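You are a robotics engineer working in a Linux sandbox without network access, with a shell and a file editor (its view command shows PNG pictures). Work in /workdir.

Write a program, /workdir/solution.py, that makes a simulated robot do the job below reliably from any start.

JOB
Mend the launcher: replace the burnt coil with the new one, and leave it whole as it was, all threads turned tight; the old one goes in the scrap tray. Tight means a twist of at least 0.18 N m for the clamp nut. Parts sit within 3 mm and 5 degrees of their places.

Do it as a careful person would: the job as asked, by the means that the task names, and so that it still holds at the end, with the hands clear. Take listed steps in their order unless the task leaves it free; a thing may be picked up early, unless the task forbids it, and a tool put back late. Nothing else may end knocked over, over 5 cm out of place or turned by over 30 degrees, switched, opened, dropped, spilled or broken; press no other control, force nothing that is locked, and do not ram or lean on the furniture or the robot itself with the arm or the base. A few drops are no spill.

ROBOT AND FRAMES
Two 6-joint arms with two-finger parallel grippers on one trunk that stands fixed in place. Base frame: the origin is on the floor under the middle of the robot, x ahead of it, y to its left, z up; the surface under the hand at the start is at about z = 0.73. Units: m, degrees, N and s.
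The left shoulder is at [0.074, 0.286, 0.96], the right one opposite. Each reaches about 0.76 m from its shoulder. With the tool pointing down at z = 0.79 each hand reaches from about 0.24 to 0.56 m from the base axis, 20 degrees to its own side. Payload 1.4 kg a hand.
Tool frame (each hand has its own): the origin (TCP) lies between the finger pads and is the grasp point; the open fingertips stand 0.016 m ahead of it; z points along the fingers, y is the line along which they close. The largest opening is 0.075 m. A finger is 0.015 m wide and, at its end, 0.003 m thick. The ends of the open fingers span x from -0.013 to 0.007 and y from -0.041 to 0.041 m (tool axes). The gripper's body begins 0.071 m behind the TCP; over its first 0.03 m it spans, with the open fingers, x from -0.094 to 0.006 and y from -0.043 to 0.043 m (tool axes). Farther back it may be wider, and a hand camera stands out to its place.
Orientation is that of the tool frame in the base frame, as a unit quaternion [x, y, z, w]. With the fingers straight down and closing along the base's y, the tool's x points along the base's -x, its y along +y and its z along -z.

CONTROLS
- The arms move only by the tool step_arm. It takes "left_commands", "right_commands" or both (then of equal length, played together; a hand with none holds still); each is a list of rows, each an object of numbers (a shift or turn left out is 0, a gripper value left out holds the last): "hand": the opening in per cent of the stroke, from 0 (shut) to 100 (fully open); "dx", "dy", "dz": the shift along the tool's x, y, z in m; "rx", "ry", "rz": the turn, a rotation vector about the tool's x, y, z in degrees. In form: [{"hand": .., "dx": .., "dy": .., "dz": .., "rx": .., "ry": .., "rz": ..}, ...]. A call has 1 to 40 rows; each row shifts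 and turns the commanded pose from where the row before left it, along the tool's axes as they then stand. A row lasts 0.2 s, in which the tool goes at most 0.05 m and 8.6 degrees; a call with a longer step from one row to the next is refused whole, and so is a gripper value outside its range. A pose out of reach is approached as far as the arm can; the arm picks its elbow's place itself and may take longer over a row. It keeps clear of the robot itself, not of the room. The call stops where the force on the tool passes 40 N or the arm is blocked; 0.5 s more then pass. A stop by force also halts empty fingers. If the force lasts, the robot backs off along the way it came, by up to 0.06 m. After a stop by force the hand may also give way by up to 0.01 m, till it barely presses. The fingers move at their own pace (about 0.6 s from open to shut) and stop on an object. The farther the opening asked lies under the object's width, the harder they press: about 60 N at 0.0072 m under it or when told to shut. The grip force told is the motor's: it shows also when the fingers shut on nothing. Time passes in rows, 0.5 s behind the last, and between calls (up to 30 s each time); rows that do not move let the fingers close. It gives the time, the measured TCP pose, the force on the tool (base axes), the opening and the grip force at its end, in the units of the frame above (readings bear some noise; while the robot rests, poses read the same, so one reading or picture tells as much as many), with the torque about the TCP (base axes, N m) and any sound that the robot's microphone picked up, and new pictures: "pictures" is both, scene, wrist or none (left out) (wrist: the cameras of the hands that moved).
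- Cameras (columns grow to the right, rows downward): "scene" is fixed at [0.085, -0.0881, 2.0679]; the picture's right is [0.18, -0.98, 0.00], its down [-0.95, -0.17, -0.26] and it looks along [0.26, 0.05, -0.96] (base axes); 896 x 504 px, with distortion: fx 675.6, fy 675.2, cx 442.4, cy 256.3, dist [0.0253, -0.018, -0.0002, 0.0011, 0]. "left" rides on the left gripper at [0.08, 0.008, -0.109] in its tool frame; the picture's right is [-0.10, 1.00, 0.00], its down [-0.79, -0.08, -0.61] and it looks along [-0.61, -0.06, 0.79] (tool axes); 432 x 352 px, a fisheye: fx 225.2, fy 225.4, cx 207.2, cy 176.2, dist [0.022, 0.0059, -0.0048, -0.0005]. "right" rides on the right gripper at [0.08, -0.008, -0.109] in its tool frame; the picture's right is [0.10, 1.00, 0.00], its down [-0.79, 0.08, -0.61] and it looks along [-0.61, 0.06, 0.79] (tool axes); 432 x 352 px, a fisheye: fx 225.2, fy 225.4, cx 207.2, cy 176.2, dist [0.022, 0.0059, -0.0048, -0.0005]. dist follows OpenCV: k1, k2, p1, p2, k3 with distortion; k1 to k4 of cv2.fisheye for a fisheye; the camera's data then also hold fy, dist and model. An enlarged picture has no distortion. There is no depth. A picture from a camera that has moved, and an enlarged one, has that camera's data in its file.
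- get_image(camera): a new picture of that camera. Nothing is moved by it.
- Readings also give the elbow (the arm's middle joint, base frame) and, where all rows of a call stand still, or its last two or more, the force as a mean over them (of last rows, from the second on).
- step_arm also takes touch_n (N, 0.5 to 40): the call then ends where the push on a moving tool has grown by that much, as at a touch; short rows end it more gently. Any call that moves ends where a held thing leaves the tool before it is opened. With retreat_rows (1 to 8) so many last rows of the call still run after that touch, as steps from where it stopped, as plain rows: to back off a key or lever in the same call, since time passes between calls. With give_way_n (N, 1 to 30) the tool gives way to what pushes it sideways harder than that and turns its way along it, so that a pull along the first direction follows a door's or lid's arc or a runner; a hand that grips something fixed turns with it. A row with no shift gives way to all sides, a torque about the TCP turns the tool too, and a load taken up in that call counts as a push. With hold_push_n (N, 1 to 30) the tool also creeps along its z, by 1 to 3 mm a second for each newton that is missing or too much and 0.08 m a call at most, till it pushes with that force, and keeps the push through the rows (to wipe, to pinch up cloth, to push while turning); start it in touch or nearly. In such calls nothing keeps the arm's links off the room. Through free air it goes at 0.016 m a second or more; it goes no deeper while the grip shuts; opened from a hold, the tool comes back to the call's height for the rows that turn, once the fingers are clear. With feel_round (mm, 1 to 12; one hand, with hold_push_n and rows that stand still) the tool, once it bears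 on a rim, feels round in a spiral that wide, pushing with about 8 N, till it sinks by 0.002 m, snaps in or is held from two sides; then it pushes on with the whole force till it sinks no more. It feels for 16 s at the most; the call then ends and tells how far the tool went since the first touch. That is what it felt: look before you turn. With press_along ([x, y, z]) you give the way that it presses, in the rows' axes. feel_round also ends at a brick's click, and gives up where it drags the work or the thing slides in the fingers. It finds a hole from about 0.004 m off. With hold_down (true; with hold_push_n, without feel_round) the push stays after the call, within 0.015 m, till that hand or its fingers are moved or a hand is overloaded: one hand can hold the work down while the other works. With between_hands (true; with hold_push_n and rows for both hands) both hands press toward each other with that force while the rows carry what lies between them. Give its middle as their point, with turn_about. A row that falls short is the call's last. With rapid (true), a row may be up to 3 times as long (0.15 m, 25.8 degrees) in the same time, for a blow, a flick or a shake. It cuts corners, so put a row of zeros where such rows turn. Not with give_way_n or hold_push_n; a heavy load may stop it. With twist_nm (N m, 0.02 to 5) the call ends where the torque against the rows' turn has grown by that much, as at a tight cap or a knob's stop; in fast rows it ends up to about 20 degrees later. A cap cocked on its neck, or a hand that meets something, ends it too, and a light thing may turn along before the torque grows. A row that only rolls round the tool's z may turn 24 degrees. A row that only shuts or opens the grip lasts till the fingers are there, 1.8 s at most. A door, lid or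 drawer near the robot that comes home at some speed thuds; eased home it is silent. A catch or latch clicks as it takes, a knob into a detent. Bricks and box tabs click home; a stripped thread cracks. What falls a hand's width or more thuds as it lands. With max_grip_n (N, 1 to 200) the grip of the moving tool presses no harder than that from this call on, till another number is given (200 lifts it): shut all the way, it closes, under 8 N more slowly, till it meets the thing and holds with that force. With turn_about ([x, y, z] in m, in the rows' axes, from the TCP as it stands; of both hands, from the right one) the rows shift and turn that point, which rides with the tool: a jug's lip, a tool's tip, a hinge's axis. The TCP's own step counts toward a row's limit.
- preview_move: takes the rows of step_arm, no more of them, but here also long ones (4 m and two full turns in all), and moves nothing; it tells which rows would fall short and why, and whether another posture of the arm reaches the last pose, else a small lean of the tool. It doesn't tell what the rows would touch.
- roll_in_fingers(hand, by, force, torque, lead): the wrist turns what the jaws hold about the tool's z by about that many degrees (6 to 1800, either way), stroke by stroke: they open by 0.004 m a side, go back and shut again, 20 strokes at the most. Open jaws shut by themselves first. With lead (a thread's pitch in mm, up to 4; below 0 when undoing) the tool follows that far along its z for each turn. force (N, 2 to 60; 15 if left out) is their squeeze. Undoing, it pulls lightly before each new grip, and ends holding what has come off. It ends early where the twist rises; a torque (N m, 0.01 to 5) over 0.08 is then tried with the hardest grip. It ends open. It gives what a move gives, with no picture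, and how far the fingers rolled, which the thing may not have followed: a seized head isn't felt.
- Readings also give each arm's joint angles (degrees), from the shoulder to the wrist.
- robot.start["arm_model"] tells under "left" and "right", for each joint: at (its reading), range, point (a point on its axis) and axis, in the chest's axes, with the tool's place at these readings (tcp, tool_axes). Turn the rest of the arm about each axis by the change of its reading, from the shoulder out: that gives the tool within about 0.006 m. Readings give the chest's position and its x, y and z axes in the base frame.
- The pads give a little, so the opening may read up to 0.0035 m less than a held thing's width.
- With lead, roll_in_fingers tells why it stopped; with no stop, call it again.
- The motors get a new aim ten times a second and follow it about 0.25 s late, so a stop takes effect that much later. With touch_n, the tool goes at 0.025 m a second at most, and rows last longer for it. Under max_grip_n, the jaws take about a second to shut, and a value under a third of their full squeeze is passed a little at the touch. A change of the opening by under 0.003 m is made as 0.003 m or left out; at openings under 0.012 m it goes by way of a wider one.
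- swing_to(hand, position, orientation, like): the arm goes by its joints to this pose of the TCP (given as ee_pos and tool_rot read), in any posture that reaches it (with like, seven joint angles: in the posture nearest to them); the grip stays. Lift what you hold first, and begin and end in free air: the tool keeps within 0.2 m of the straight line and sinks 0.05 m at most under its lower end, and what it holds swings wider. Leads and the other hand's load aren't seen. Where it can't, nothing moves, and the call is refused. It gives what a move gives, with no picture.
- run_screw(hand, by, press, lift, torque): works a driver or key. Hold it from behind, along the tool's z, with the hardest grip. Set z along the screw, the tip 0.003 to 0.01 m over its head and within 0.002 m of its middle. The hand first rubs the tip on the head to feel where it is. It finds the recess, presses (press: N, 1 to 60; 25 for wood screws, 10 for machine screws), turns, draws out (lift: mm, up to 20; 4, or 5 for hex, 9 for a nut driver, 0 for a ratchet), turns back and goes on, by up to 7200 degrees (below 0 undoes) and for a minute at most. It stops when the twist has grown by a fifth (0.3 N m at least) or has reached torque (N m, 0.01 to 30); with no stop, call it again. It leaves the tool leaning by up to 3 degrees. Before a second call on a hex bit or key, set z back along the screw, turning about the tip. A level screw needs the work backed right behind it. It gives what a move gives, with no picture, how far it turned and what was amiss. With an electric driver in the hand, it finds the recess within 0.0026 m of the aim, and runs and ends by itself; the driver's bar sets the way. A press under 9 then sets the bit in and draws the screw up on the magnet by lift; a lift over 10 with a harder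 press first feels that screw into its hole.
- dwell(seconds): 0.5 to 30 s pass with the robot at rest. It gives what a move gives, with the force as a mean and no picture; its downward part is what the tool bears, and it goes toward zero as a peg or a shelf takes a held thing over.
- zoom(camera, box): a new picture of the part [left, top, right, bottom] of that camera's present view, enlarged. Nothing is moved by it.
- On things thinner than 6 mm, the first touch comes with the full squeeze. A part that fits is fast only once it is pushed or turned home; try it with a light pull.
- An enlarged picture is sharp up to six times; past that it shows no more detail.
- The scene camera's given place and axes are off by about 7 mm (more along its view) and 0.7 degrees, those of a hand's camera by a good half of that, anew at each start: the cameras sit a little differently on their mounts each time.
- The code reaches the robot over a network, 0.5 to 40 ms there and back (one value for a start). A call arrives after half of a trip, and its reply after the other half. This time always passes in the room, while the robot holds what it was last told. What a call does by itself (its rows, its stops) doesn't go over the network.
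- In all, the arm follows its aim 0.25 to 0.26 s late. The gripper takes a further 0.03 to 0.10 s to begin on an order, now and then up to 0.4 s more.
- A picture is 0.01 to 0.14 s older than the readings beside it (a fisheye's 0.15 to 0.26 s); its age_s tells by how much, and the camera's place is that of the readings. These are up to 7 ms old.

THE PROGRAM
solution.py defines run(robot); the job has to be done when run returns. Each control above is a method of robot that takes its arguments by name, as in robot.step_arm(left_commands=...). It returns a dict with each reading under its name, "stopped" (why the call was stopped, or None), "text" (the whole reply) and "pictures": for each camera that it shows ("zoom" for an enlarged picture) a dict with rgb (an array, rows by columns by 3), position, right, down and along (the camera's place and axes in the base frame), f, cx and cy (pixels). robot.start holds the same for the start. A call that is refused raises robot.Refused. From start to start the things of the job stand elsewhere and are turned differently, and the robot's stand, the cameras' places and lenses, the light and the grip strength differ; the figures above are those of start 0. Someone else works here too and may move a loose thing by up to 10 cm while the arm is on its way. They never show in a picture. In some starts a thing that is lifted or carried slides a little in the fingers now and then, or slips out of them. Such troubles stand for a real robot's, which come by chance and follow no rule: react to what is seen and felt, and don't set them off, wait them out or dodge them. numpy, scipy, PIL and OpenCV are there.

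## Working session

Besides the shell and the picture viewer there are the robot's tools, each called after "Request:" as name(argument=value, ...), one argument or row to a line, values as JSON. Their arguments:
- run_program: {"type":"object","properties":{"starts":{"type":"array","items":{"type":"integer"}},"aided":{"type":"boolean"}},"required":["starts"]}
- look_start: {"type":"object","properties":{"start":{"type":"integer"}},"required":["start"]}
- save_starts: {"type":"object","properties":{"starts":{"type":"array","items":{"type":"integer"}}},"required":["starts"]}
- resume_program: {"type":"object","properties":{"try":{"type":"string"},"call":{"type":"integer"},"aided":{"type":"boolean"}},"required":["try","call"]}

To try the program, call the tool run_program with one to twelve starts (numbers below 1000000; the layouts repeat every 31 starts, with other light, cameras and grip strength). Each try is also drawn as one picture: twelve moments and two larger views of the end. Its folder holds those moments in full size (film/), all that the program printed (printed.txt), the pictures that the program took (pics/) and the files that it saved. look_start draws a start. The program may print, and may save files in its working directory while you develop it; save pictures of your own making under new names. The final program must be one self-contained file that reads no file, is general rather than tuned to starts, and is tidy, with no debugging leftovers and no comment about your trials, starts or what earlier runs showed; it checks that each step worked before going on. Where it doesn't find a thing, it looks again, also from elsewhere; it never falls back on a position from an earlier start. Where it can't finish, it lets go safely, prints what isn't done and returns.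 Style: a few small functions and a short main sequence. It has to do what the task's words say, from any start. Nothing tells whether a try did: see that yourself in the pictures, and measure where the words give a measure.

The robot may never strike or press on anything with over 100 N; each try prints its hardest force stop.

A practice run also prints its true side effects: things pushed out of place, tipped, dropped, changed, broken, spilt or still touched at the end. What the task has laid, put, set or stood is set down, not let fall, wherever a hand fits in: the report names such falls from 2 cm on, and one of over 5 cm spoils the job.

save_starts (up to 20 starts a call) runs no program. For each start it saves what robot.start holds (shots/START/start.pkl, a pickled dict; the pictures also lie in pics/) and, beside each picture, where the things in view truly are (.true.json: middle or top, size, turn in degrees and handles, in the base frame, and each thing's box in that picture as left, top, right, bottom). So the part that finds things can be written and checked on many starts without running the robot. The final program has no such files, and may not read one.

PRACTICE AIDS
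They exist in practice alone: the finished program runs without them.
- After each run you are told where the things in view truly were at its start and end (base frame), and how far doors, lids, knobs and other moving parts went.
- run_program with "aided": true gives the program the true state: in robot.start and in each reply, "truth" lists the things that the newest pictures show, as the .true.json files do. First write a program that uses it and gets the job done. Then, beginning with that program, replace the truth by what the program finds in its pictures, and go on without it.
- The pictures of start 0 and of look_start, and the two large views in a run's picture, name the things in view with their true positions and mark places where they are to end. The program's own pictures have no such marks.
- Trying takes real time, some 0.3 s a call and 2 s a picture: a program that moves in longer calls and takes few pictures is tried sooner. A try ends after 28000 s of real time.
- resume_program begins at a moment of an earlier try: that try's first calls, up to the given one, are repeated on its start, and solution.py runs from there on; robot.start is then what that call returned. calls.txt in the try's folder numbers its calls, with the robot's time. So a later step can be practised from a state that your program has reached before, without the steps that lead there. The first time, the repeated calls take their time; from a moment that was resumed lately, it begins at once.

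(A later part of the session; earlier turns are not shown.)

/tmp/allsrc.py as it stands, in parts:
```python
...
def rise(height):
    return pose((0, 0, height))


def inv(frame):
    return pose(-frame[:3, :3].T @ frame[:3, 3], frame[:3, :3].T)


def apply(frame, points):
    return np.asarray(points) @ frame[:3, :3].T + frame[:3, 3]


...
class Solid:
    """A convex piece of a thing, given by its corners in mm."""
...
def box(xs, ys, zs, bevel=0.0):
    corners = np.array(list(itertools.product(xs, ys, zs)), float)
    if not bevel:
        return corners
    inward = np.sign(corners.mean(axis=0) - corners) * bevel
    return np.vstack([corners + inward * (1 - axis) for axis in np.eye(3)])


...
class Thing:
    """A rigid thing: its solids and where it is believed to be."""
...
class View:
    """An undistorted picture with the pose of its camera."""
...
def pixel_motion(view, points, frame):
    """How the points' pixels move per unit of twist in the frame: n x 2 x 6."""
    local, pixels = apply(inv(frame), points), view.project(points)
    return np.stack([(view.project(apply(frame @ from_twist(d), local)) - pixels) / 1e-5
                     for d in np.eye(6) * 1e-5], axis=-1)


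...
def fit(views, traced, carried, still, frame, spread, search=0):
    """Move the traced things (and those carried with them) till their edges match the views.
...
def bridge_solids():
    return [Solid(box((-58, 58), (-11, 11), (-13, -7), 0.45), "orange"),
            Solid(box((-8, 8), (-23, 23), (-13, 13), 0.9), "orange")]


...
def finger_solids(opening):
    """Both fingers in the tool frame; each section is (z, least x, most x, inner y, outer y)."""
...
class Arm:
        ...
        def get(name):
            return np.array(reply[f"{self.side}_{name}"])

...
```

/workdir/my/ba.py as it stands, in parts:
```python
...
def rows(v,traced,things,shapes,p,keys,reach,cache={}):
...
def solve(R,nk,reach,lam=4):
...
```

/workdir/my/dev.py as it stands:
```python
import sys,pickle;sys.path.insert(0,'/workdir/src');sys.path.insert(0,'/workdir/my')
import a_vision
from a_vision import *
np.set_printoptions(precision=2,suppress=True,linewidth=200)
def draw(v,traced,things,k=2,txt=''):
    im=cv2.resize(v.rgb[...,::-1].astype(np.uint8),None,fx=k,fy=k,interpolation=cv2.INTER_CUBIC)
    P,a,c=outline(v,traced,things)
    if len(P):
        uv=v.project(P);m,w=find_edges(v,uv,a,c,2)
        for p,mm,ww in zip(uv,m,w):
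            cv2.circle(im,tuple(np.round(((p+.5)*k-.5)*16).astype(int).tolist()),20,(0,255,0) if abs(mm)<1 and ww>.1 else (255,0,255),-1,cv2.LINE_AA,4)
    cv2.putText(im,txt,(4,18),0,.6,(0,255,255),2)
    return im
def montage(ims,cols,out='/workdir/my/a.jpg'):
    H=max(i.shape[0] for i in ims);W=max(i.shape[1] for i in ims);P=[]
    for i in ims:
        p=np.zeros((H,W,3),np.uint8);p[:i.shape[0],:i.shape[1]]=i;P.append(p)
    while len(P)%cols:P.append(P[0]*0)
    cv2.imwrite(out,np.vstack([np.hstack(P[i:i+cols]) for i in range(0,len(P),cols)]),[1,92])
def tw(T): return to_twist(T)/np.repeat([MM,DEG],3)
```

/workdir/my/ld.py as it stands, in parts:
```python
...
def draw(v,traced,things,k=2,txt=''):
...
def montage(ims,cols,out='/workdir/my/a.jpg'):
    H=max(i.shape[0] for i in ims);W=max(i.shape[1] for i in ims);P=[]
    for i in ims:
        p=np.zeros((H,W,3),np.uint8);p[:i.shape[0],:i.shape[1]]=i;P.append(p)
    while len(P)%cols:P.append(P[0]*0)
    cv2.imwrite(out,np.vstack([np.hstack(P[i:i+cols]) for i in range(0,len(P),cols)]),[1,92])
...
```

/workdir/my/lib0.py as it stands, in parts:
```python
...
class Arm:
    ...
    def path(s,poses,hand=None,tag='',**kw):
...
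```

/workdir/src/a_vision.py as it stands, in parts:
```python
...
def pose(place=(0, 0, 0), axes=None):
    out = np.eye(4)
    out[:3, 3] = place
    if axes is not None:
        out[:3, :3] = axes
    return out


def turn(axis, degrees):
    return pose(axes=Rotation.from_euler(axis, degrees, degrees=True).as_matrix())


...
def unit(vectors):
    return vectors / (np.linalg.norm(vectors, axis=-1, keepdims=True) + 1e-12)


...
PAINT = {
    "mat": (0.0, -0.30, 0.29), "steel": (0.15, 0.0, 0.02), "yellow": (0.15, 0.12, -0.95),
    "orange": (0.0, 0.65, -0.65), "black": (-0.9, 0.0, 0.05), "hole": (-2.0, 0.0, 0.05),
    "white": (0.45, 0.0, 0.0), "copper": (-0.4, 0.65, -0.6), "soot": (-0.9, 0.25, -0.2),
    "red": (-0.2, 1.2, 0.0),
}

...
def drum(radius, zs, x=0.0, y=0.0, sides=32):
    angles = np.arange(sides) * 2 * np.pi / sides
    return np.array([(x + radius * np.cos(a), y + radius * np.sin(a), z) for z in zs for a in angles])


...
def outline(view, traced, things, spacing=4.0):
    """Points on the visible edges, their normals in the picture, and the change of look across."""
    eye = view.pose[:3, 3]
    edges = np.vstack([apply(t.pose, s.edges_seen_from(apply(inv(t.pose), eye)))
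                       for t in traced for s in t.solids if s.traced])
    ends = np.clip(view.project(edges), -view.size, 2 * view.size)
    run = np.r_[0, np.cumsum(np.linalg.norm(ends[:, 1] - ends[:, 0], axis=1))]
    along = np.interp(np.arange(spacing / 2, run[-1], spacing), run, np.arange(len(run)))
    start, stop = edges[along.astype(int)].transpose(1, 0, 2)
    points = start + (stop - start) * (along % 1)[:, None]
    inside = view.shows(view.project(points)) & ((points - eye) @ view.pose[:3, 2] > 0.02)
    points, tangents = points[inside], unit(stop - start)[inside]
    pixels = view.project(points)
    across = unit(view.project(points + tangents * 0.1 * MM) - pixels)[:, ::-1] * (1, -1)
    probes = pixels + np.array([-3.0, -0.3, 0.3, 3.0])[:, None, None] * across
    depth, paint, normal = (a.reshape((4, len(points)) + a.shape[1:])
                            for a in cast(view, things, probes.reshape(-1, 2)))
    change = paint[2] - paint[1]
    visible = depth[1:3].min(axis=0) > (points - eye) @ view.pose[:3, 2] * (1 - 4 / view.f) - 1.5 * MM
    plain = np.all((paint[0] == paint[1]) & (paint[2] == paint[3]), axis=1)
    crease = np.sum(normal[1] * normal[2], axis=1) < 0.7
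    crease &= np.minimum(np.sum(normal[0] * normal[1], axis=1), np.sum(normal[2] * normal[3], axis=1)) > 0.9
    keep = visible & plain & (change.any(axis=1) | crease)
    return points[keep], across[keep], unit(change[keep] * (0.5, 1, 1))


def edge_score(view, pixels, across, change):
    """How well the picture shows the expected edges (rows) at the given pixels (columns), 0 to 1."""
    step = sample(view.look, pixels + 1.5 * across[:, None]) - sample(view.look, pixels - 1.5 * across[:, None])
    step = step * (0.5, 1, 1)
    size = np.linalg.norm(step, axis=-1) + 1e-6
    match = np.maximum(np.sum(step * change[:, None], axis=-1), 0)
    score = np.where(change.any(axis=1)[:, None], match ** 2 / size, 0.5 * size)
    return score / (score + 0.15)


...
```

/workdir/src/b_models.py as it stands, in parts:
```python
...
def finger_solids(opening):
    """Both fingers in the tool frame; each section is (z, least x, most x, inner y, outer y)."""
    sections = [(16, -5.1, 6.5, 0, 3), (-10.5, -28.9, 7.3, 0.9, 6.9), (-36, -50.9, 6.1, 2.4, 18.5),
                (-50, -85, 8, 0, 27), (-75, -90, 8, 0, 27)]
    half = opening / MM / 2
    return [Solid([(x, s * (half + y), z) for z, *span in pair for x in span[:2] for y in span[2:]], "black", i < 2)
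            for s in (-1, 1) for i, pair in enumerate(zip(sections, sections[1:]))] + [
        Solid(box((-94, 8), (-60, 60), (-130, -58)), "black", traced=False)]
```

View /workdir/my/a.jpg

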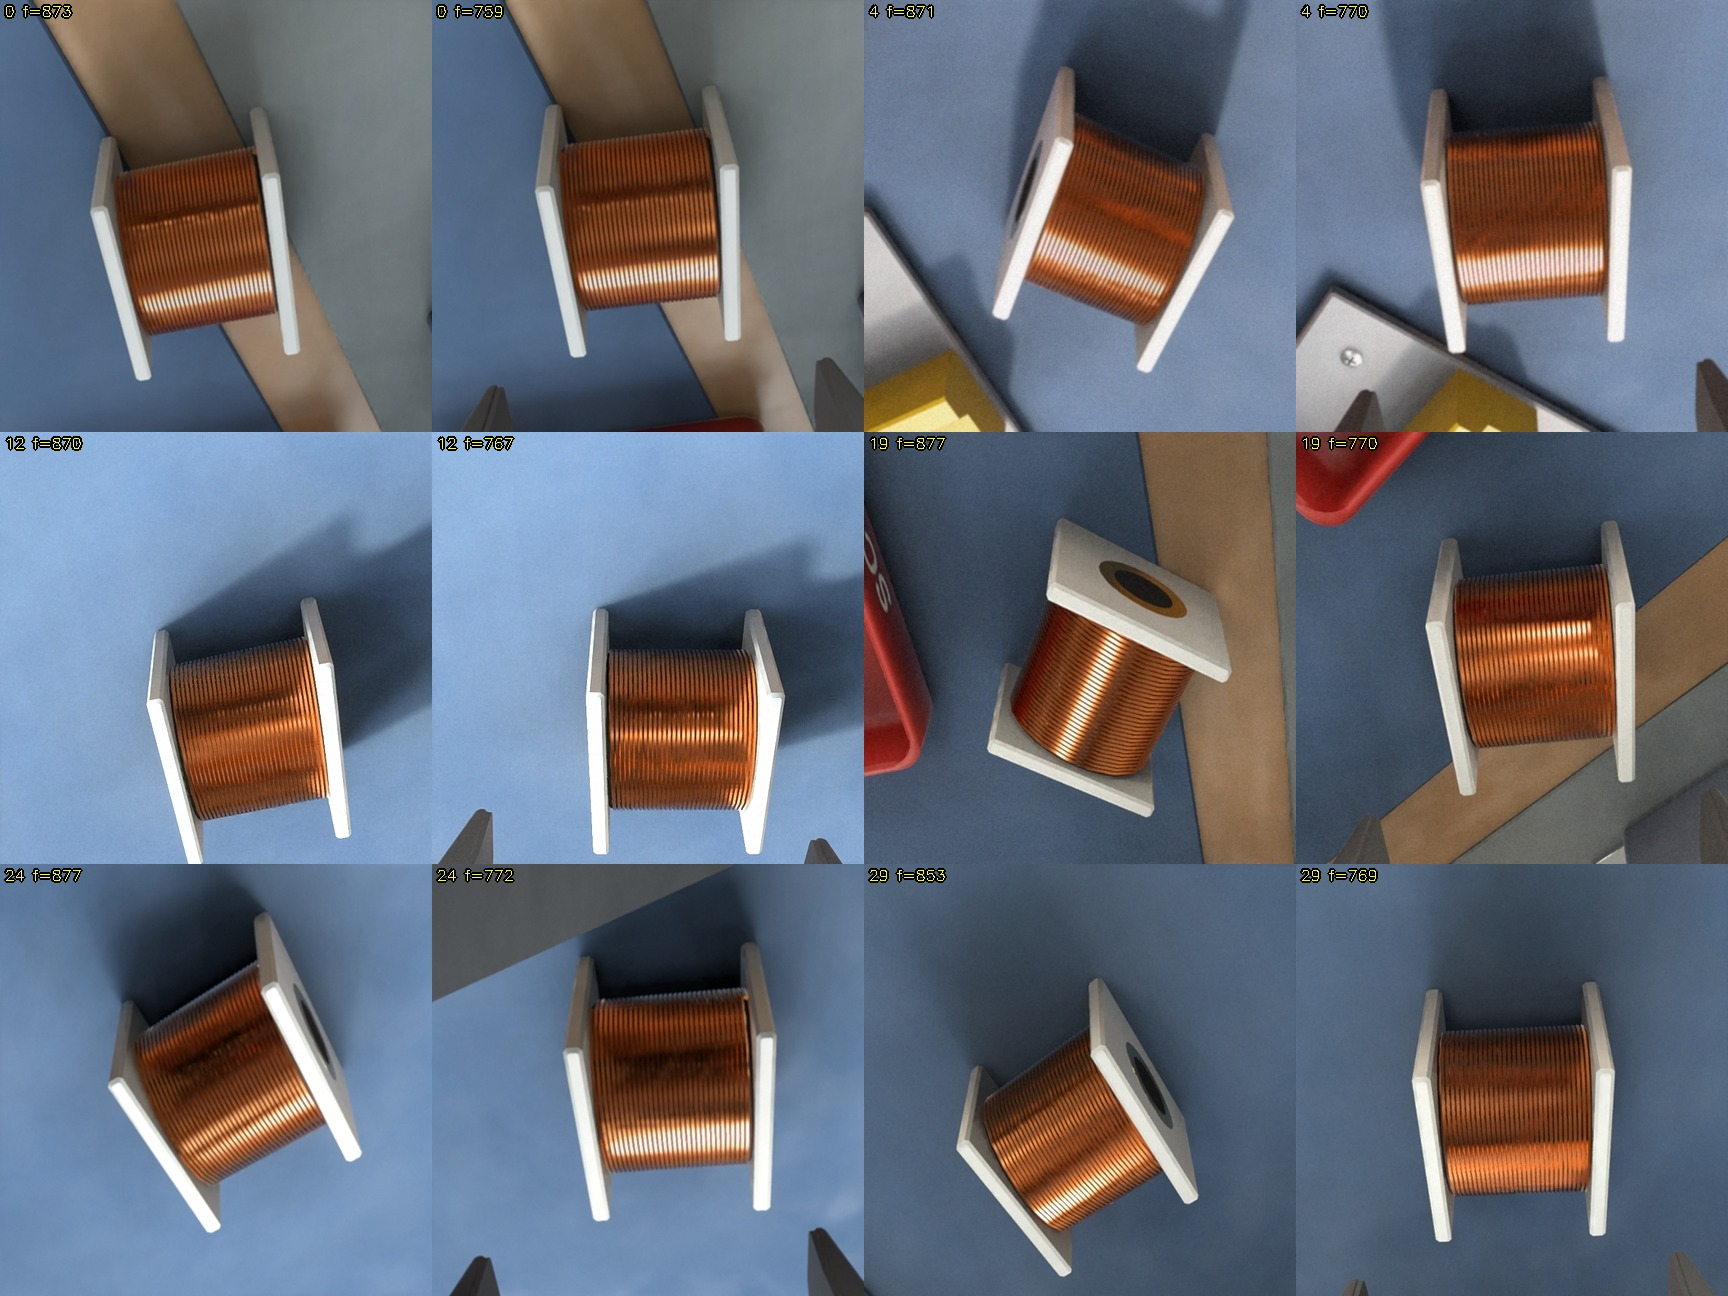

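```bash
cd /workdir && cat my/ba.py; cat > /tmp/t.py <<'E'
import sys;sys.path.insert(0,'/workdir/my')
from ld import *
ims=[]
for s in (0,4,15,29):
    for e in pickle.load(open(f'runs/010_start{s}/log.pkl','rb')):
        if e.get('tag') in('scrap tray',): ims.append(draw(View(e['c'],e['pose']),[],[],1,f"{s} f={e['c']['f']:.0f}"))
for e in pickle.load(open(f'runs/007_start5/log.pkl','rb')):
    if e.get('tag') in('freez','free','n0','n4'): ims.append(draw(View(e['c'],e['pose']),[],[],1,f"{e['tag']} f={e['c']['f']:.0f}"))
for s in (0,29):
    F=[e for e in pickle.load(open(f'runs/010_start{s}/log.pkl','rb')) if e.get('tag')=='fing']
    for e in F[1:]: ims.append(draw(View(e['c'],e['pose']),[],[],1,f"{s} f={e['c']['f']:.0f}"))
montage(ims,4)
E
python3 /tmp/t.py
```

```text
from dev import *
def locate(P,things):
    """for world points on edges: (thing idx, solid idx, i, j, t)"""
    A=[];meta=[]
    for a,t in enumerate(things):
        for b,s in enumerate(t.solids):
            if s.traced:
                A.append(apply(t.pose,s.corners[s.ends]));meta+=[(a,b,i,j) for i,j in s.ends]
    A=np.vstack(A);d=A[:,1]-A[:,0]
    t=np.clip(np.einsum('nek,ek->ne',P[:,None]-A[:,0],d)/np.sum(d*d,1),0,1)
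    dist=np.linalg.norm(A[:,0]+t[...,None]*d-P[:,None],axis=2);k=dist.argmin(1)
    return np.array(meta)[k],t[np.arange(len(P)),k]
def rows(v,traced,things,shapes,p,keys,reach,cache={}):
    P,a,c=outline(v,traced,things)
    uv=v.project(P);m,w=find_edges(v,uv,a,c,reach)
    meta,t=locate(P,traced)
    key=tuple(p.items())
    if key not in cache:
        cache.clear();S0=shapes(p);Ss=[shapes({**p,k:p[k]+.01}) for k in keys]
        cache[key]={n:[np.stack([(np.array(S[n][b][0],float)-np.array(S0[n][b][0],float))/.01*MM for S in Ss],-1) for b in range(len(S0[n]))] for n in S0}
    dS=cache[key]
    dP=np.array([traced[A].pose[:3,:3]@(dS[traced[A].name][b][i]*(1-tt)+dS[traced[A].name][b][j]*tt) for (A,b,i,j),tt in zip(meta,t)])
    Jt=np.einsum('ni,nij->nj',a,pixel_motion(v,P,pose(P.mean(0))))
    return np.einsum('nk,nkp->np',Jt[:,:3],dP),Jt,m,w,meta,a,P
def solve(R,nk,reach,lam=4):
    dp=np.zeros(nk);ds=[np.zeros(r[1].shape[1]) for r in R]
    for sc in (reach,reach/2,reach/3,reach/3):
        H=np.eye(nk)*lam;g=np.zeros(nk);K=[]
        for r,d in zip(R,ds):
            Jp,Jt,m,w=r[:4];W=w/(1+((m-Jp@dp-Jt@d)/sc)**2)**2
            A=np.linalg.inv(Jt.T@(Jt*W[:,None])+np.eye(Jt.shape[1])*1e3);B=Jp.T@(Jt*W[:,None])
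            H+=Jp.T@(Jp*W[:,None])-B@A@B.T;g+=Jp.T@(W*m)-B@A@Jt.T@(W*m);K.append((A,W))
        dp=np.linalg.solve(H,g);ds=[A@r[1].T@(W*(r[2]-r[0]@dp)) for r,(A,W) in zip(R,K)]
    return dp
```

View /workdir/my/a.jpg

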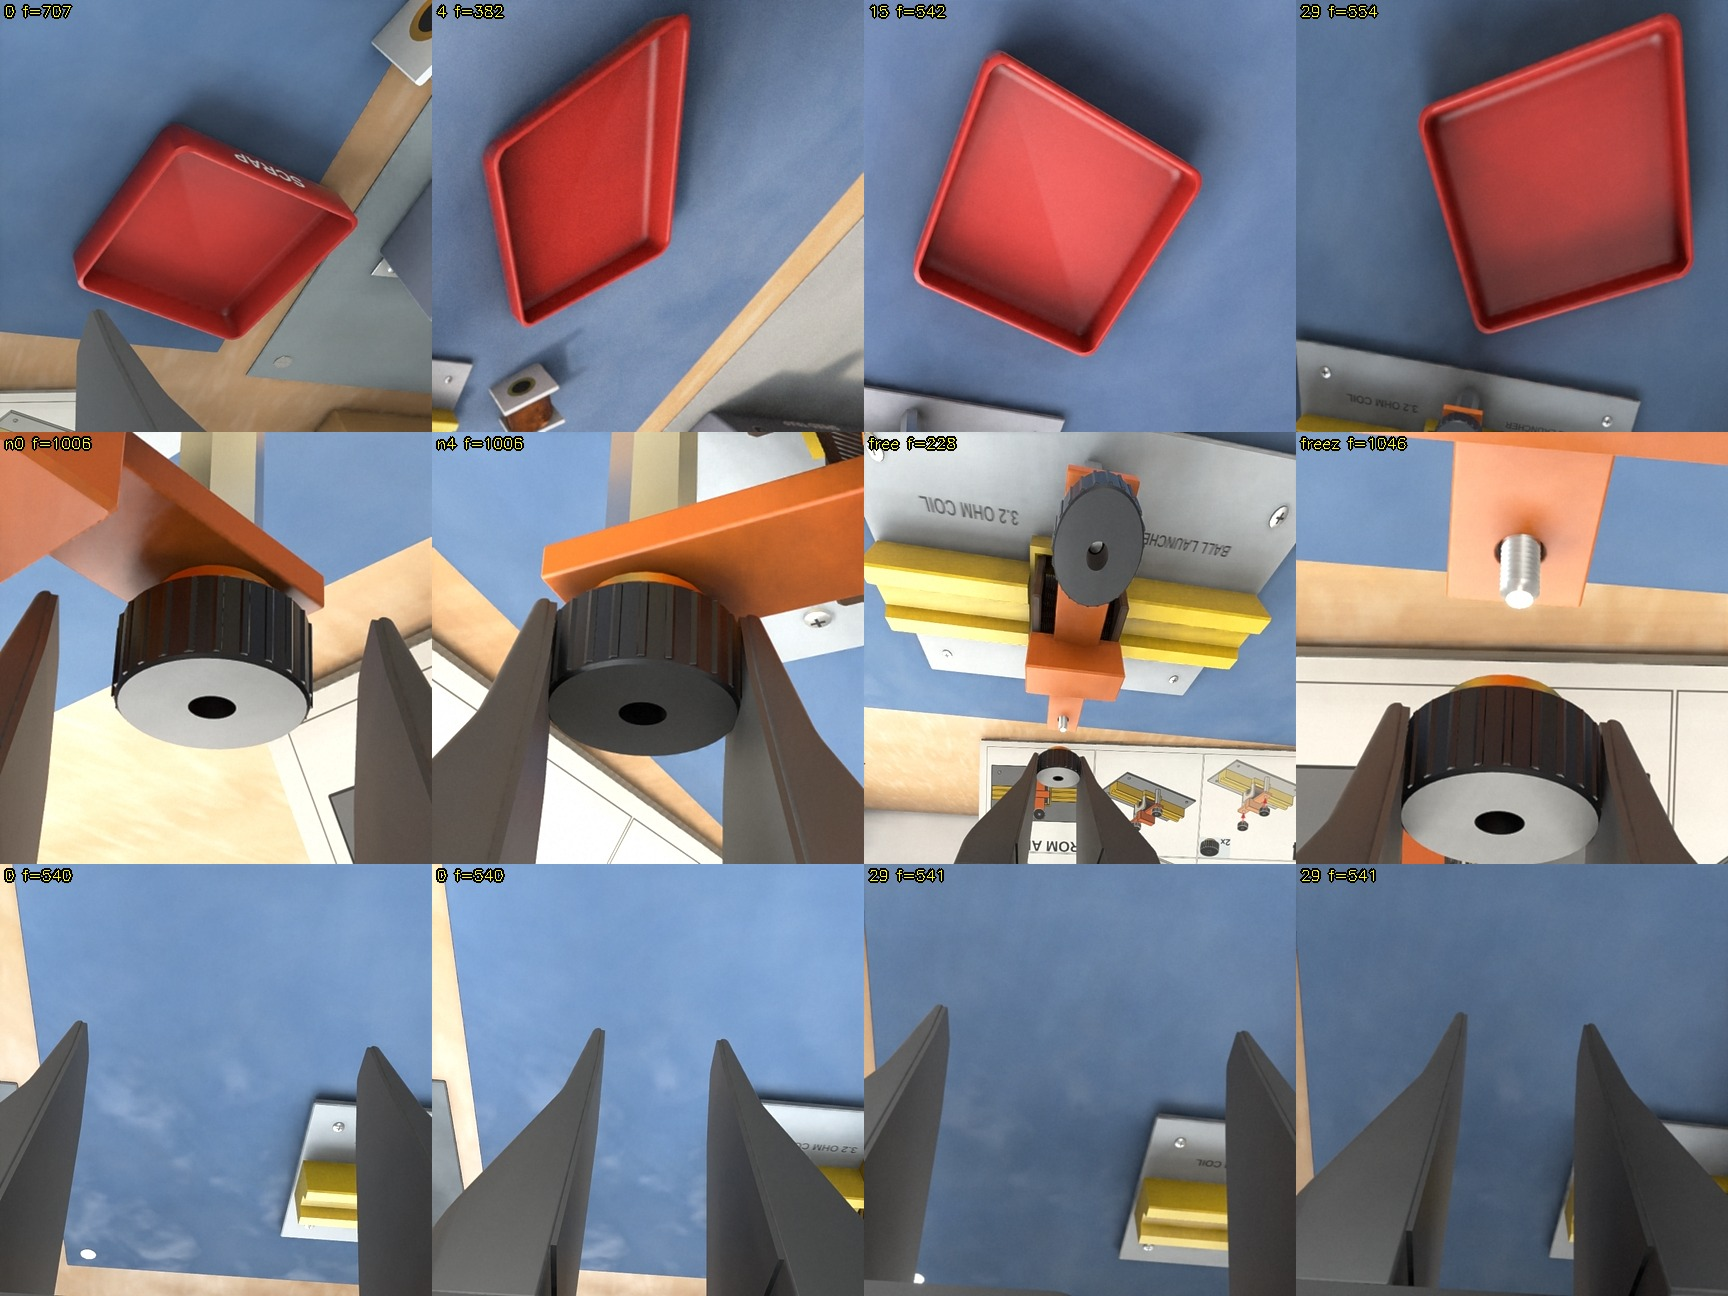

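```bash
cd /workdir && sed -i 's/^from dev import \*/from ld import */' my/ba.py && cat > my/ba_fing.py <<'E'
from ba import *
p=dict(x0a=-5.1,y0i=0,y0o=3,z1=-10.5,x1a=-28.9,x1b=7.3,y1i=.9,y1o=6.9,x2a=-50.9,x2b=6.1,y2i=2.4,y2o=18.5)
def secs(p): return [(16,p['x0a'],6.5,p['y0i'],p['y0o']),(p['z1'],p['x1a'],p['x1b'],p['y1i'],p['y1o']),(-36,p['x2a'],p['x2b'],p['y2i'],p['y2o']),(-50,-85,8,0,27),(-75,-90,8,0,27)]
def sol(p,w):
    S=secs(p);half=w*500
    return [([(x,s*(half+y),z) for z,*sp in pair for x in sp[:2] for y in sp[2:]],'black',i<2) for s in(-1,1) for i,pair in enumerate(zip(S,S[1:]))]+[(box((-94,8),(-60,60),(-130,-58)),'black',False)]
D=[]
for s in (0,2,4,5,10,12,15,19,24,27,29,30):
    F=[e for e in pickle.load(open(f'runs/010_start{s}/log.pkl','rb')) if e.get('tag')=='fing']
    D.append([(View(e['c'],inv(e['read'])@e['pose']),e['w'],inv(e['read'])@e['pose']) for e in F])
W=sorted({w for d in D for v,w,_ in d});print(W)
shapes=lambda p:{w:sol(p,w) for w in W}
keys=list(p)
for it in range(6):
    R=[];out=[]
    H={w:Thing(w,[Solid(*s) for s in sol(p,w)],np.eye(4)) for w in W}
    for d in D:
        v,w,p0=d[1];v.pose=p0
        M,q,I=fit([v],[H[w]],[],[],v.pose,[5,5,5,.4,.4,.4],search=50)
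        for vv,_,_ in d: vv.pose=inv(M)@p0
        rr=[]
        for vv,ww,_ in d[1:]:
            r=rows(vv,[H[ww]],[H[ww]],shapes,p,keys,3)
            rr.append((r[0],np.einsum('ni,nij->nj',r[5],pixel_motion(vv,r[6],vv.pose))[:,:3],r[2],r[3]))
        R.append([np.concatenate(x) for x in zip(*rr)]);out.append(np.r_[q,tw(inv(p0)@v.pose)])
    dp=solve(R,len(keys),3)
    for k,x in zip(keys,dp): p[k]=round(p[k]+x,2)
    print(np.mean(out,0),{k:float(x) for k,x in p.items()})
print(np.array(out))
montage([draw(v,[H[w]],[H[w]],1.4) for d in D[:2] for v,w,_ in d],3)
E
python3 my/ba_fing.py
```

```text
[0.0299, 0.03, 0.0301, 0.0302, 0.0304, 0.0749, 0.075, 0.0751]
[ 0.73 -0.4  -0.16  0.61 -0.05 -0.08  0.03] {'x0a': -5.67, 'y0i': -0.05, 'y0o': 2.89, 'z1': -10.71, 'x1a': -28.79, 'x1b': 6.8, 'y1i': 0.72, 'y1o': 7.41, 'x2a': -51.06, 'x2b': 6.73, 'y2i': 2.47, 'y2o': 17.94}
[ 0.83 -0.64 -0.23  0.92 -0.05  0.01  0.02] {'x0a': -5.83, 'y0i': -0.05, 'y0o': 2.88, 'z1': -10.78, 'x1a': -28.92, 'x1b': 6.74, 'y1i': 0.73, 'y1o': 7.46, 'x2a': -51.12, 'x2b': 6.7, 'y2i': 2.46, 'y2o': 17.97}
[ 0.83 -0.66 -0.14  0.95 -0.02  0.01  0.02] {'x0a': -5.89, 'y0i': -0.06, 'y0o': 2.87, 'z1': -10.8, 'x1a': -29.02, 'x1b': 6.71, 'y1i': 0.74, 'y1o': 7.48, 'x2a': -51.24, 'x2b': 6.62, 'y2i': 2.47, 'y2o': 18.02}
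[ 0.83 -0.66 -0.08  0.98  0.01  0.01  0.03] {'x0a': -5.91, 'y0i': -0.06, 'y0o': 2.88, 'z1': -10.86, 'x1a': -29.08, 'x1b': 6.71, 'y1i': 0.74, 'y1o': 7.5, 'x2a': -51.32, 'x2b': 6.6, 'y2i': 2.47, 'y2o': 18.03}
[ 0.82 -0.68 -0.01  0.99  0.04  0.02  0.03] {'x0a': -5.9, 'y0i': -0.06, 'y0o': 2.86, 'z1': -10.93, 'x1a': -29.17, 'x1b': 6.67, 'y1i': 0.75, 'y1o': 7.52, 'x2a': -51.3, 'x2b': 6.58, 'y2i': 2.46, 'y2o': 18.01}
[ 0.83 -0.67  0.04  0.99  0.05  0.02  0.03] {'x0a': -5.91, 'y0i': -0.06, 'y0o': 2.87, 'z1': -10.93, 'x1a': -29.23, 'x1b': 6.67, 'y1i': 0.76, 'y1o': 7.53, 'x2a': -51.29, 'x2b': 6.57, 'y2i': 2.46, 'y2o': 18.02}
[[ 0.78 -2.56 -1.34  1.29  0.09 -0.   -0.07]
 [ 0.91 -3.01  4.09 -1.54 -0.1  -0.16  0.04]
 [ 0.79 -4.28  0.08 -0.91  0.14  0.1  -0.04]
 [ 0.82  0.47 -0.75  0.88  0.09 -0.08  0.25]
 [ 0.8  -1.36 -3.38 -0.36  0.21 -0.38 -0.11]
 [ 0.9  -2.39  0.2   0.49  0.15  0.2  -0.1 ]
 [ 0.74 -3.44 -4.37  3.14  0.06  0.03  0.21]
 [ 0.8   2.89  1.3   1.33 -0.26  0.21  0.2 ]
 [ 0.8   3.27 -0.   -0.5  -0.05  0.07  0.17]
 [ 0.85  0.74  2.31  0.33 -0.05  0.43 -0.11]
 [ 0.92 -1.76  2.43  5.68  0.28 -0.41  0.05]
 [ 0.81  3.37 -0.12  2.05  0.04  0.18 -0.15]]
```

View /workdir/my/a.jpg

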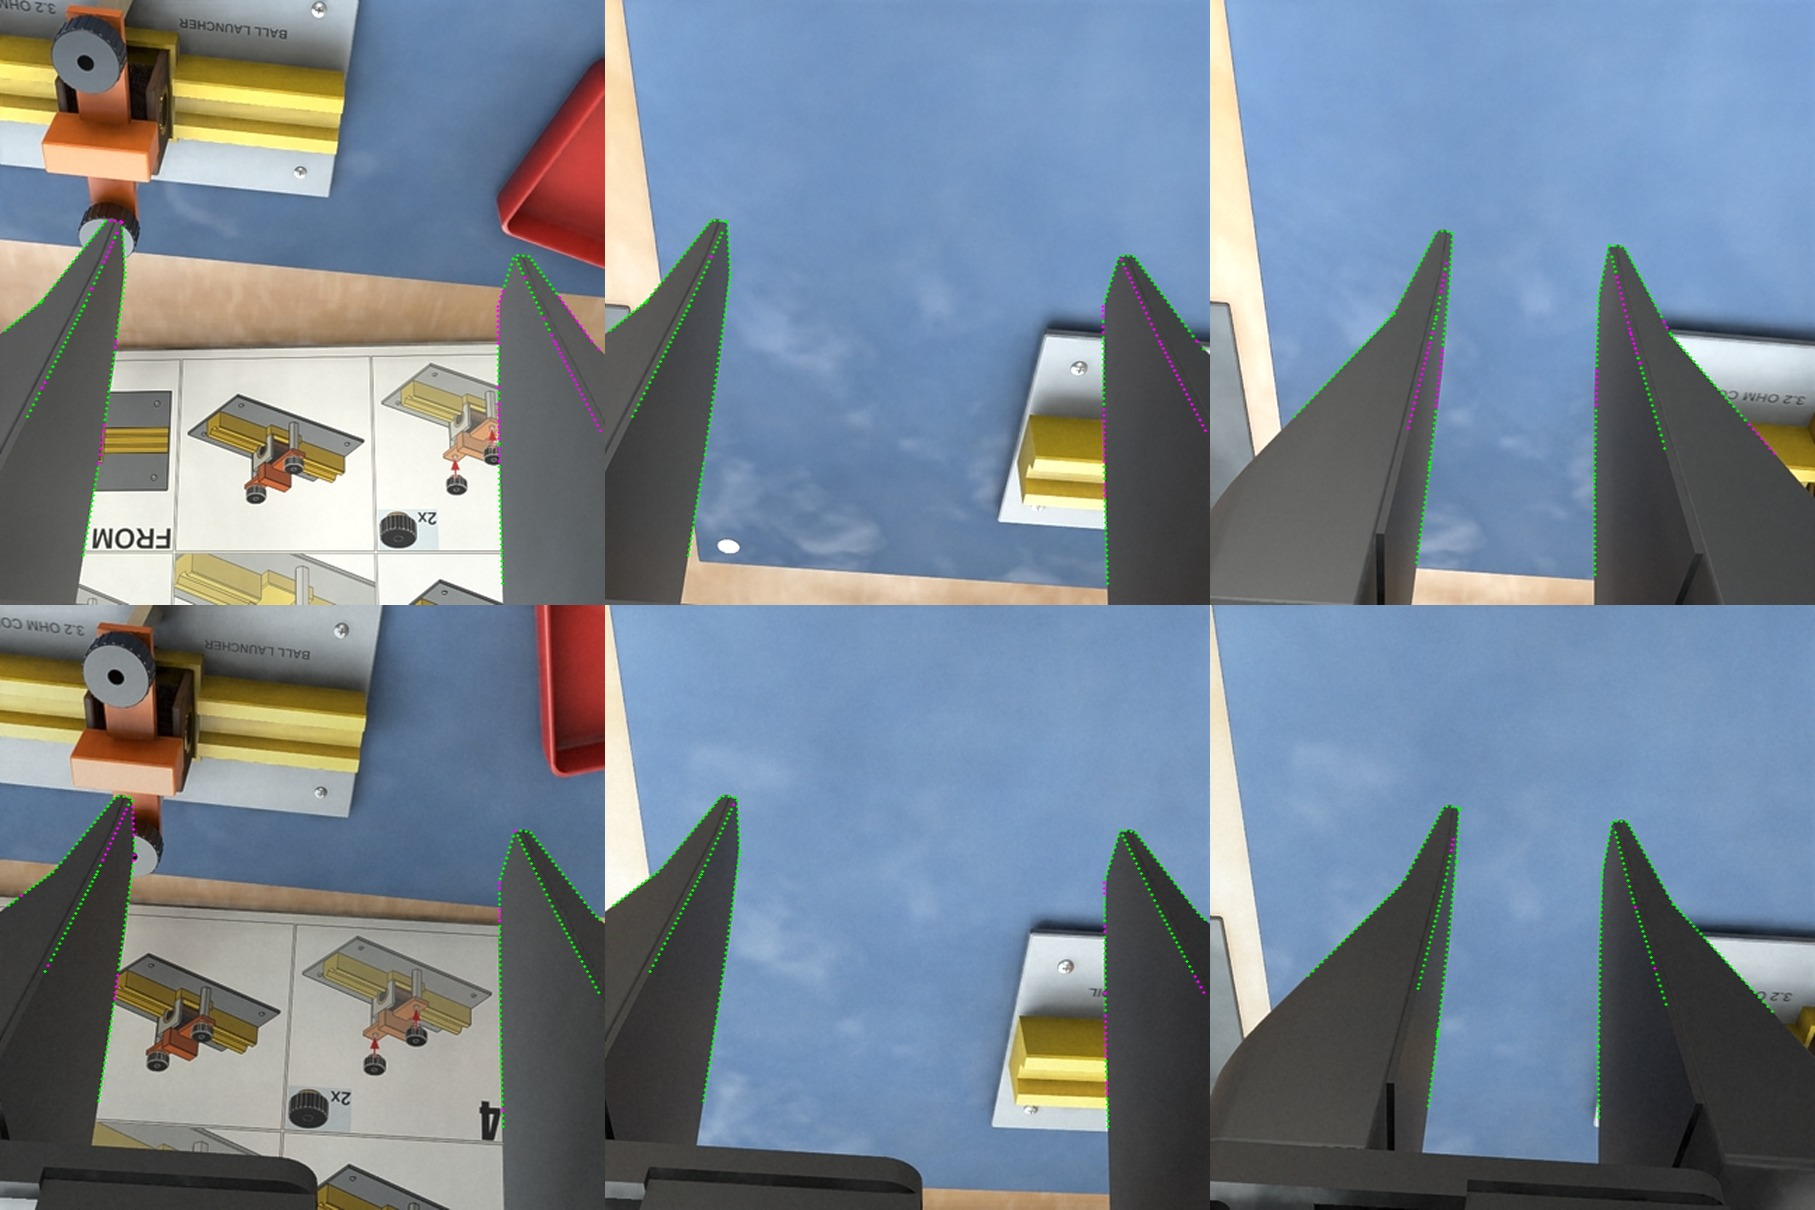

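```bash
cd /workdir && python3 - <<'E'
import re
s=open('src/b_models.py').read()
s=s.replace("[(16, -5.1, 6.5, 0, 3), (-10.5, -28.9, 7.3, 0.9, 6.9), (-36, -50.9, 6.1, 2.4, 18.5),","[(16, -5.9, 6.5, 0, 2.9), (-10.9, -29.2, 6.7, 0.75, 7.5), (-36, -51.3, 6.6, 2.45, 18),")
open('src/b_models.py','w').write(s)
s=open('src/a_vision.py').read()
s=s.replace('''    "red": (-0.2, 1.2, 0.0),
}''','''    "red": (-0.2, 1.2, 0.0), "brass": (0.1, 0.4, -0.8), "wood": (0.25, 0.22, -0.28), "grey": (0.1, -0.03, 0.0),
}
BACKDROPS = np.array([PAINT[name] for name in ("mat", "wood", "grey")])''')
s=s.replace('''    change = paint[2] - paint[1]
''','''    sides = np.where(depth[1:3, :, None, None] < 9, paint[1:3, :, None], BACKDROPS)
    change = sides[1] - sides[0]
''')
s=s.replace("keep = visible & plain & (change.any(axis=1) | crease)","keep = visible & plain & (change.any(axis=(1, 2)) | crease)")
s=s.replace("return points[keep], across[keep], unit(change[keep] * (0.5, 1, 1))","return points[keep], across[keep], unit(change[keep] * (0.5, 1, 1)) * [[1], [0.85], [0.85]]")
s=s.replace('''    match = np.maximum(np.sum(step * change[:, None], axis=-1), 0)
    score = np.where(change.any(axis=1)[:, None],''','''    match = np.maximum((change @ step.transpose(0, 2, 1)).max(axis=1), 0)
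    score = np.where(change.any(axis=(1, 2))[:, None],''')
open('src/a_vision.py','w').write(s)
E
cat > my/ba_coil.py <<'E'
from ba import *
p=dict(h=22,fi=18,r=19,b=.7,rr=11.5,s=23)
def sol(p):
    return [(box((-p['s'],p['s']),(p['fi']*s,p['h']*s),(-23,23),p['b']),'white',True) for s in(-1,1)]+[(drum(p['r'],(-p['fi'],p['fi']),sides=24)[:,[0,2,1]],'copper',True),(drum(p['rr'],(-p['h']-.1,p['h']+.1),sides=20)[:,[0,2,1]],'soot',True)]
shapes=lambda p:{'C':sol(p)}
D=[]
for s in (0,2,4,5,10,12,15,19,24,27,29,30):
    G=pickle.load(open(f'runs/010_start{s}/log.pkl','rb'));T=[e for e in G if e['kind']=='truth'][0]['T']['new coil']
    for e in G:
        if e.get('tag')=='coilnear': D.append([View(e['c'],e['pose']),pose(T['centre'])@turn('z',T['yaw']+90)])
keys=list(p)
for it in range(5):
    R=[];out=[];S=[Solid(*s) for s in sol(p)]
    for d in D:
        v,P=d;C=Thing('C',S,P)
        M,q,I=fit([v],[C],[],[],P,[15,15,15,5,5,5],search=110 if it==0 else 0);d[1]=C.pose=M@P
        out.append(q)
        if q>.6: R.append(rows(v,[C],[C],shapes,p,keys,3))
    dp=solve(R,len(keys),3)
    for k,x in zip(keys,dp): p[k]=round(p[k]+x,2)
    print(np.mean(out,0),{k:float(x) for k,x in p.items()})
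print(np.array(out))
montage([draw(v,[Thing('C',S,P)],[Thing('C',S,P)],1.4) for v,P in [D[i] for i in (0,4,10,14,16,21)]],3)
E
python3 my/ba_coil.py
```

```text
0.810466223696654 {'h': 22.08, 'fi': 18.04, 'r': 19.12, 'b': 0.83, 'rr': 12.03, 's': 23.09}
0.8300127436911543 {'h': 22.04, 'fi': 18.0, 'r': 19.2, 'b': 0.84, 'rr': 12.01, 's': 23.05}
0.8308826294963763 {'h': 22.04, 'fi': 17.99, 'r': 19.32, 'b': 0.83, 'rr': 12.02, 's': 23.05}
0.8301803072606034 {'h': 21.98, 'fi': 17.92, 'r': 19.42, 'b': 0.84, 'rr': 11.98, 's': 22.98}
0.8332678578522721 {'h': 21.97, 'fi': 17.89, 'r': 19.64, 'b': 0.86, 'rr': 11.98, 's': 22.99}
[0.78 0.84 0.89 0.86 0.83 0.83 0.87 0.81 0.87 0.88 0.81 0.39 0.79 0.9  0.92 0.93 0.91 0.79 0.81 0.87 0.86 0.84 0.91 0.84]
```

View /workdir/my/a.jpg

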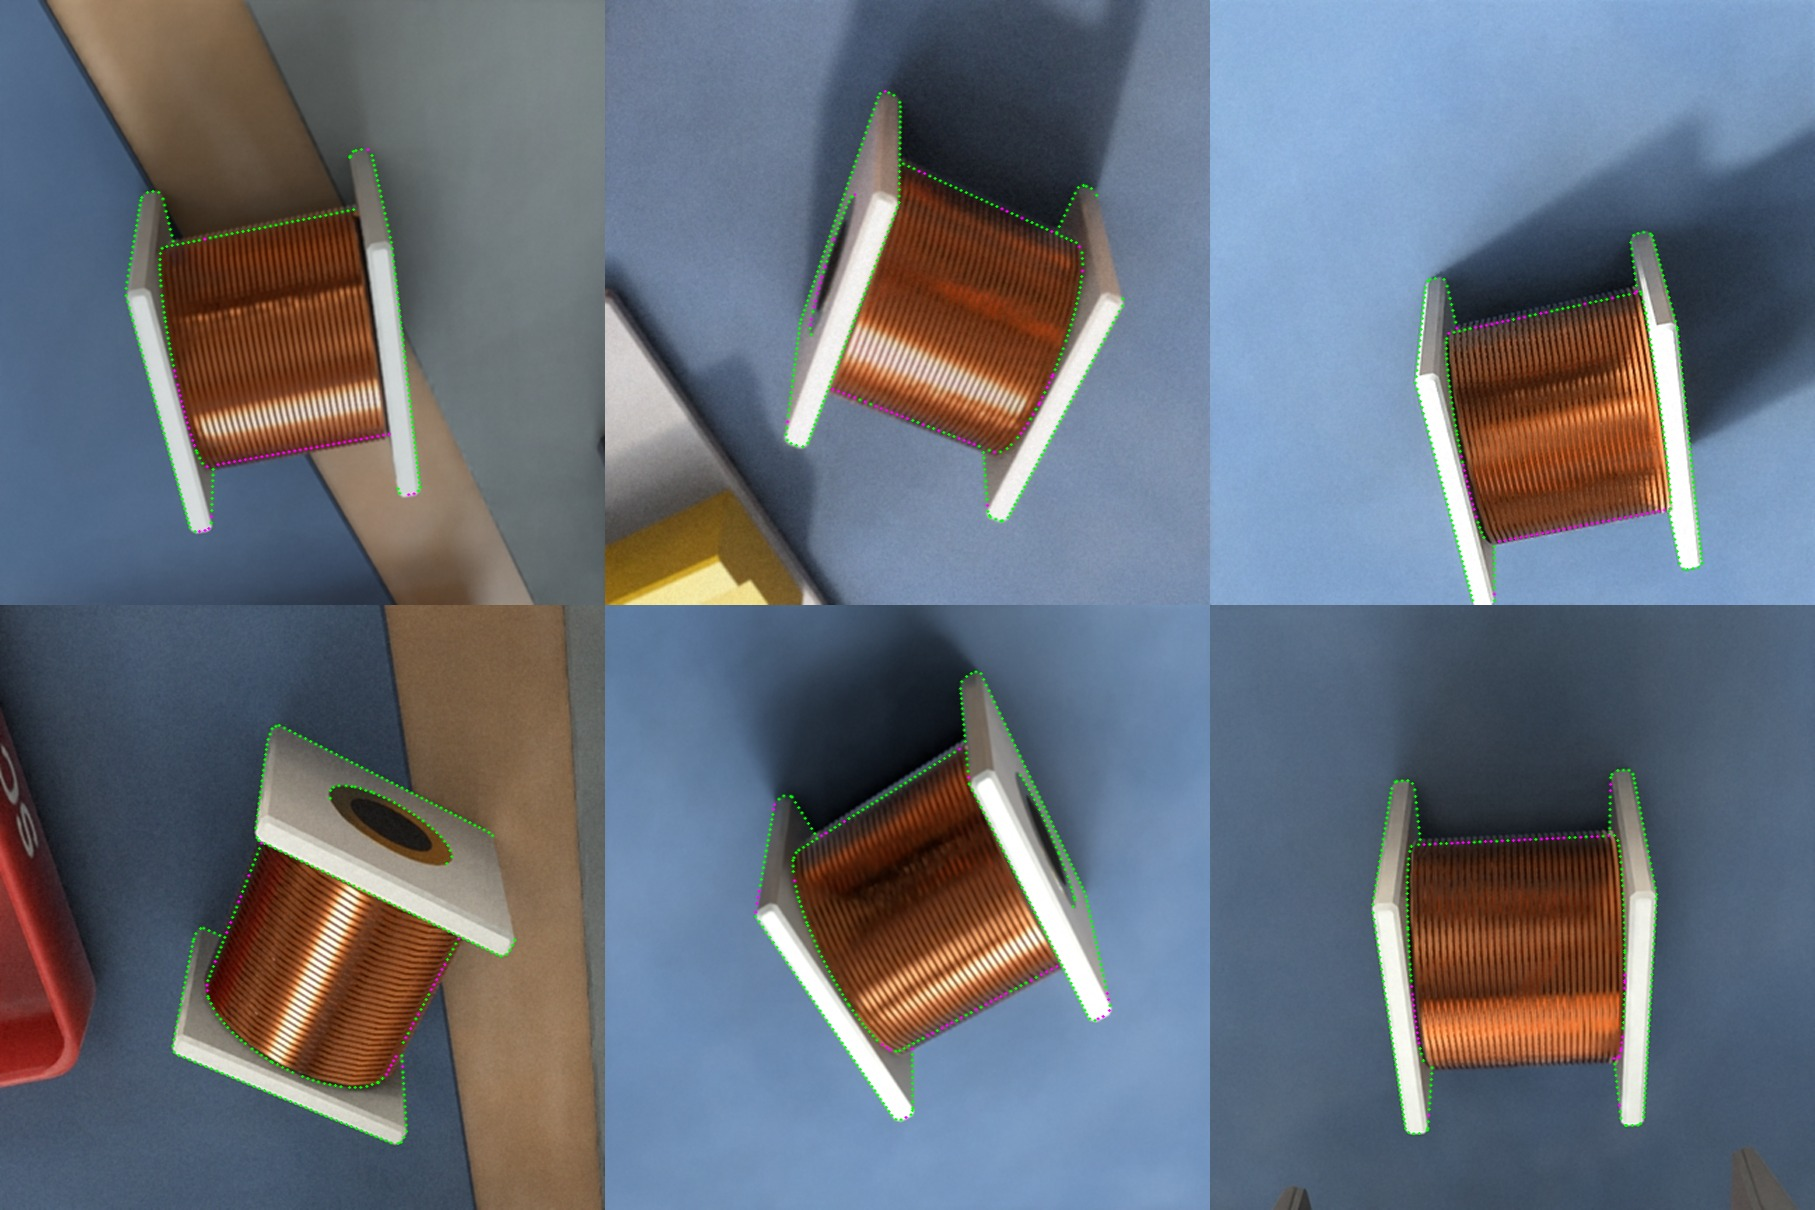

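```bash
cd /workdir && cat > my/ba_nut.py <<'E'
from ba import *
p=dict(r=14,z0=-3,z1=7.5,rt=13.2,rb=13.2,zb=-4,rn=9,rh=3.3)
def sol(p):
    return [(np.vstack([drum(p['r'],(p['z0'],p['z1']),sides=32),drum(p['rt'],(9,),sides=32),drum(p['rb'],(p['zb'],),sides=32)]),'black',True),(drum(p['rn'],(-9,p['zb']),sides=24),'brass',True),(drum(p['rh'],(-9.02,9.02),sides=16),'hole',True)]
shapes=lambda p:{'C':sol(p)}
D=[]
for r in ('006_start17','007_start5'):
    G=pickle.load(open(f'runs/{r}/log.pkl','rb'));L=G[0]['L']
    for e in G:
        if 'thing' in e: P=e['thing']
        if 'thing' in e or e.get('tag')=='freez':
            tool=e['pose']@inv(e['mount'])
            D.append([View(e['c'],e['pose']),P if 'thing' in e else pose(apply(tool,[0,0,.009])-[0,0,.003]),[Thing('h',finger_solids(e['w']),tool),Thing('b',bridge_solids(),pose(L)@rise(.0696))],L])
keys=list(p)[1:]
for it in range(8):
    R=[];out=[];S=[Solid(*s) for s in sol(p)]
    for d in D:
        v,P,st,L=d;C=Thing('C',S,P)
        M,q,I=fit([v],[C],[],st,P,[3,3,3,2,2,.01],search=30 if it==0 else 0);d[1]=C.pose=M@P
        out.append(np.r_[q,tw(inv(pose(L))@C.pose)])
        if q>.4: R.append(rows(v,[C],[C]+st,shapes,p,keys,5 if it<4 else 3))
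    dp=solve(R,len(keys),5 if it<4 else 3)
    for k,x in zip(keys,dp): p[k]=round(p[k]+x,2)
    print(np.mean(out,0)[0],{k:float(x) for k,x in p.items()})
print(np.array(out))
montage([draw(v,[Thing('C',S,P)],[Thing('C',S,P)]+st,1.4) for v,P,st,L in D[::-1][::len(D)//6][:6]],3)
E
python3 my/ba_nut.py
```

```text
0.7738386490629632 {'r': 14.0, 'z0': -2.96, 'z1': 7.65, 'rt': 13.26, 'rb': 13.49, 'zb': -3.75, 'rn': 8.85, 'rh': 3.3}
0.8029045646462121 {'r': 14.0, 'z0': -2.63, 'z1': 7.63, 'rt': 13.26, 'rb': 13.56, 'zb': -3.69, 'rn': 8.83, 'rh': 3.3}
0.8084766437361841 {'r': 14.0, 'z0': -2.15, 'z1': 7.58, 'rt': 13.25, 'rb': 13.5, 'zb': -3.72, 'rn': 8.81, 'rh': 3.3}
0.803083741684579 {'r': 14.0, 'z0': -1.89, 'z1': 7.56, 'rt': 13.25, 'rb': 13.5, 'zb': -3.72, 'rn': 8.82, 'rh': 3.3}
0.7956719370346432 {'r': 14.0, 'z0': -2.07, 'z1': 7.73, 'rt': 13.15, 'rb': 13.58, 'zb': -3.57, 'rn': 8.5, 'rh': 3.36}
0.8383366778307791 {'r': 14.0, 'z0': -2.16, 'z1': 7.82, 'rt': 13.14, 'rb': 13.58, 'zb': -3.57, 'rn': 8.49, 'rh': 3.35}
0.84325703194731 {'r': 14.0, 'z0': -2.24, 'z1': 7.85, 'rt': 13.14, 'rb': 13.58, 'zb': -3.57, 'rn': 8.48, 'rh': 3.35}
0.8395211770525081 {'r': 14.0, 'z0': -2.24, 'z1': 7.88, 'rt': 13.14, 'rb': 13.58, 'zb': -3.57, 'rn': 8.49, 'rh': 3.35}
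[[  0.72 -45.57   0.1   71.95  -0.39  -0.06   0.  ]
 [  0.78 -45.81  -0.42  72.38  -0.04   0.21  -0.  ]
 [  0.8  -46.33  -0.17  72.82  -0.18   0.24   0.  ]
 [  0.81 -46.07  -0.41  73.16  -0.13   0.14   0.  ]
 [  0.85 -46.28   0.44  72.86  -0.39   0.11   0.  ]
 [  0.87 -46.17  -0.52  73.39  -0.3    0.2    0.  ]
 [  0.84 -46.33  -0.29  73.48  -0.26   0.11   0.  ]
 [  0.91  45.3   -0.13  71.54   0.06  -0.01   0.  ]
 [  0.79  45.82  -0.13  73.38  -0.1   -0.11   0.  ]
 [  0.84  45.73  -0.15  74.42  -0.13   0.04  -0.  ]
 [  0.89  45.72  -0.16  75.8   -0.05  -0.08   0.  ]
 [  0.84  45.67  -0.15  76.79  -0.08  -0.05   0.  ]
 [  0.91  45.83  -0.22  78.02  -0.03   0.04  -0.  ]
 [  0.91  46.64  -1.36 100.47   0.11  -0.27   0.  ]]
```

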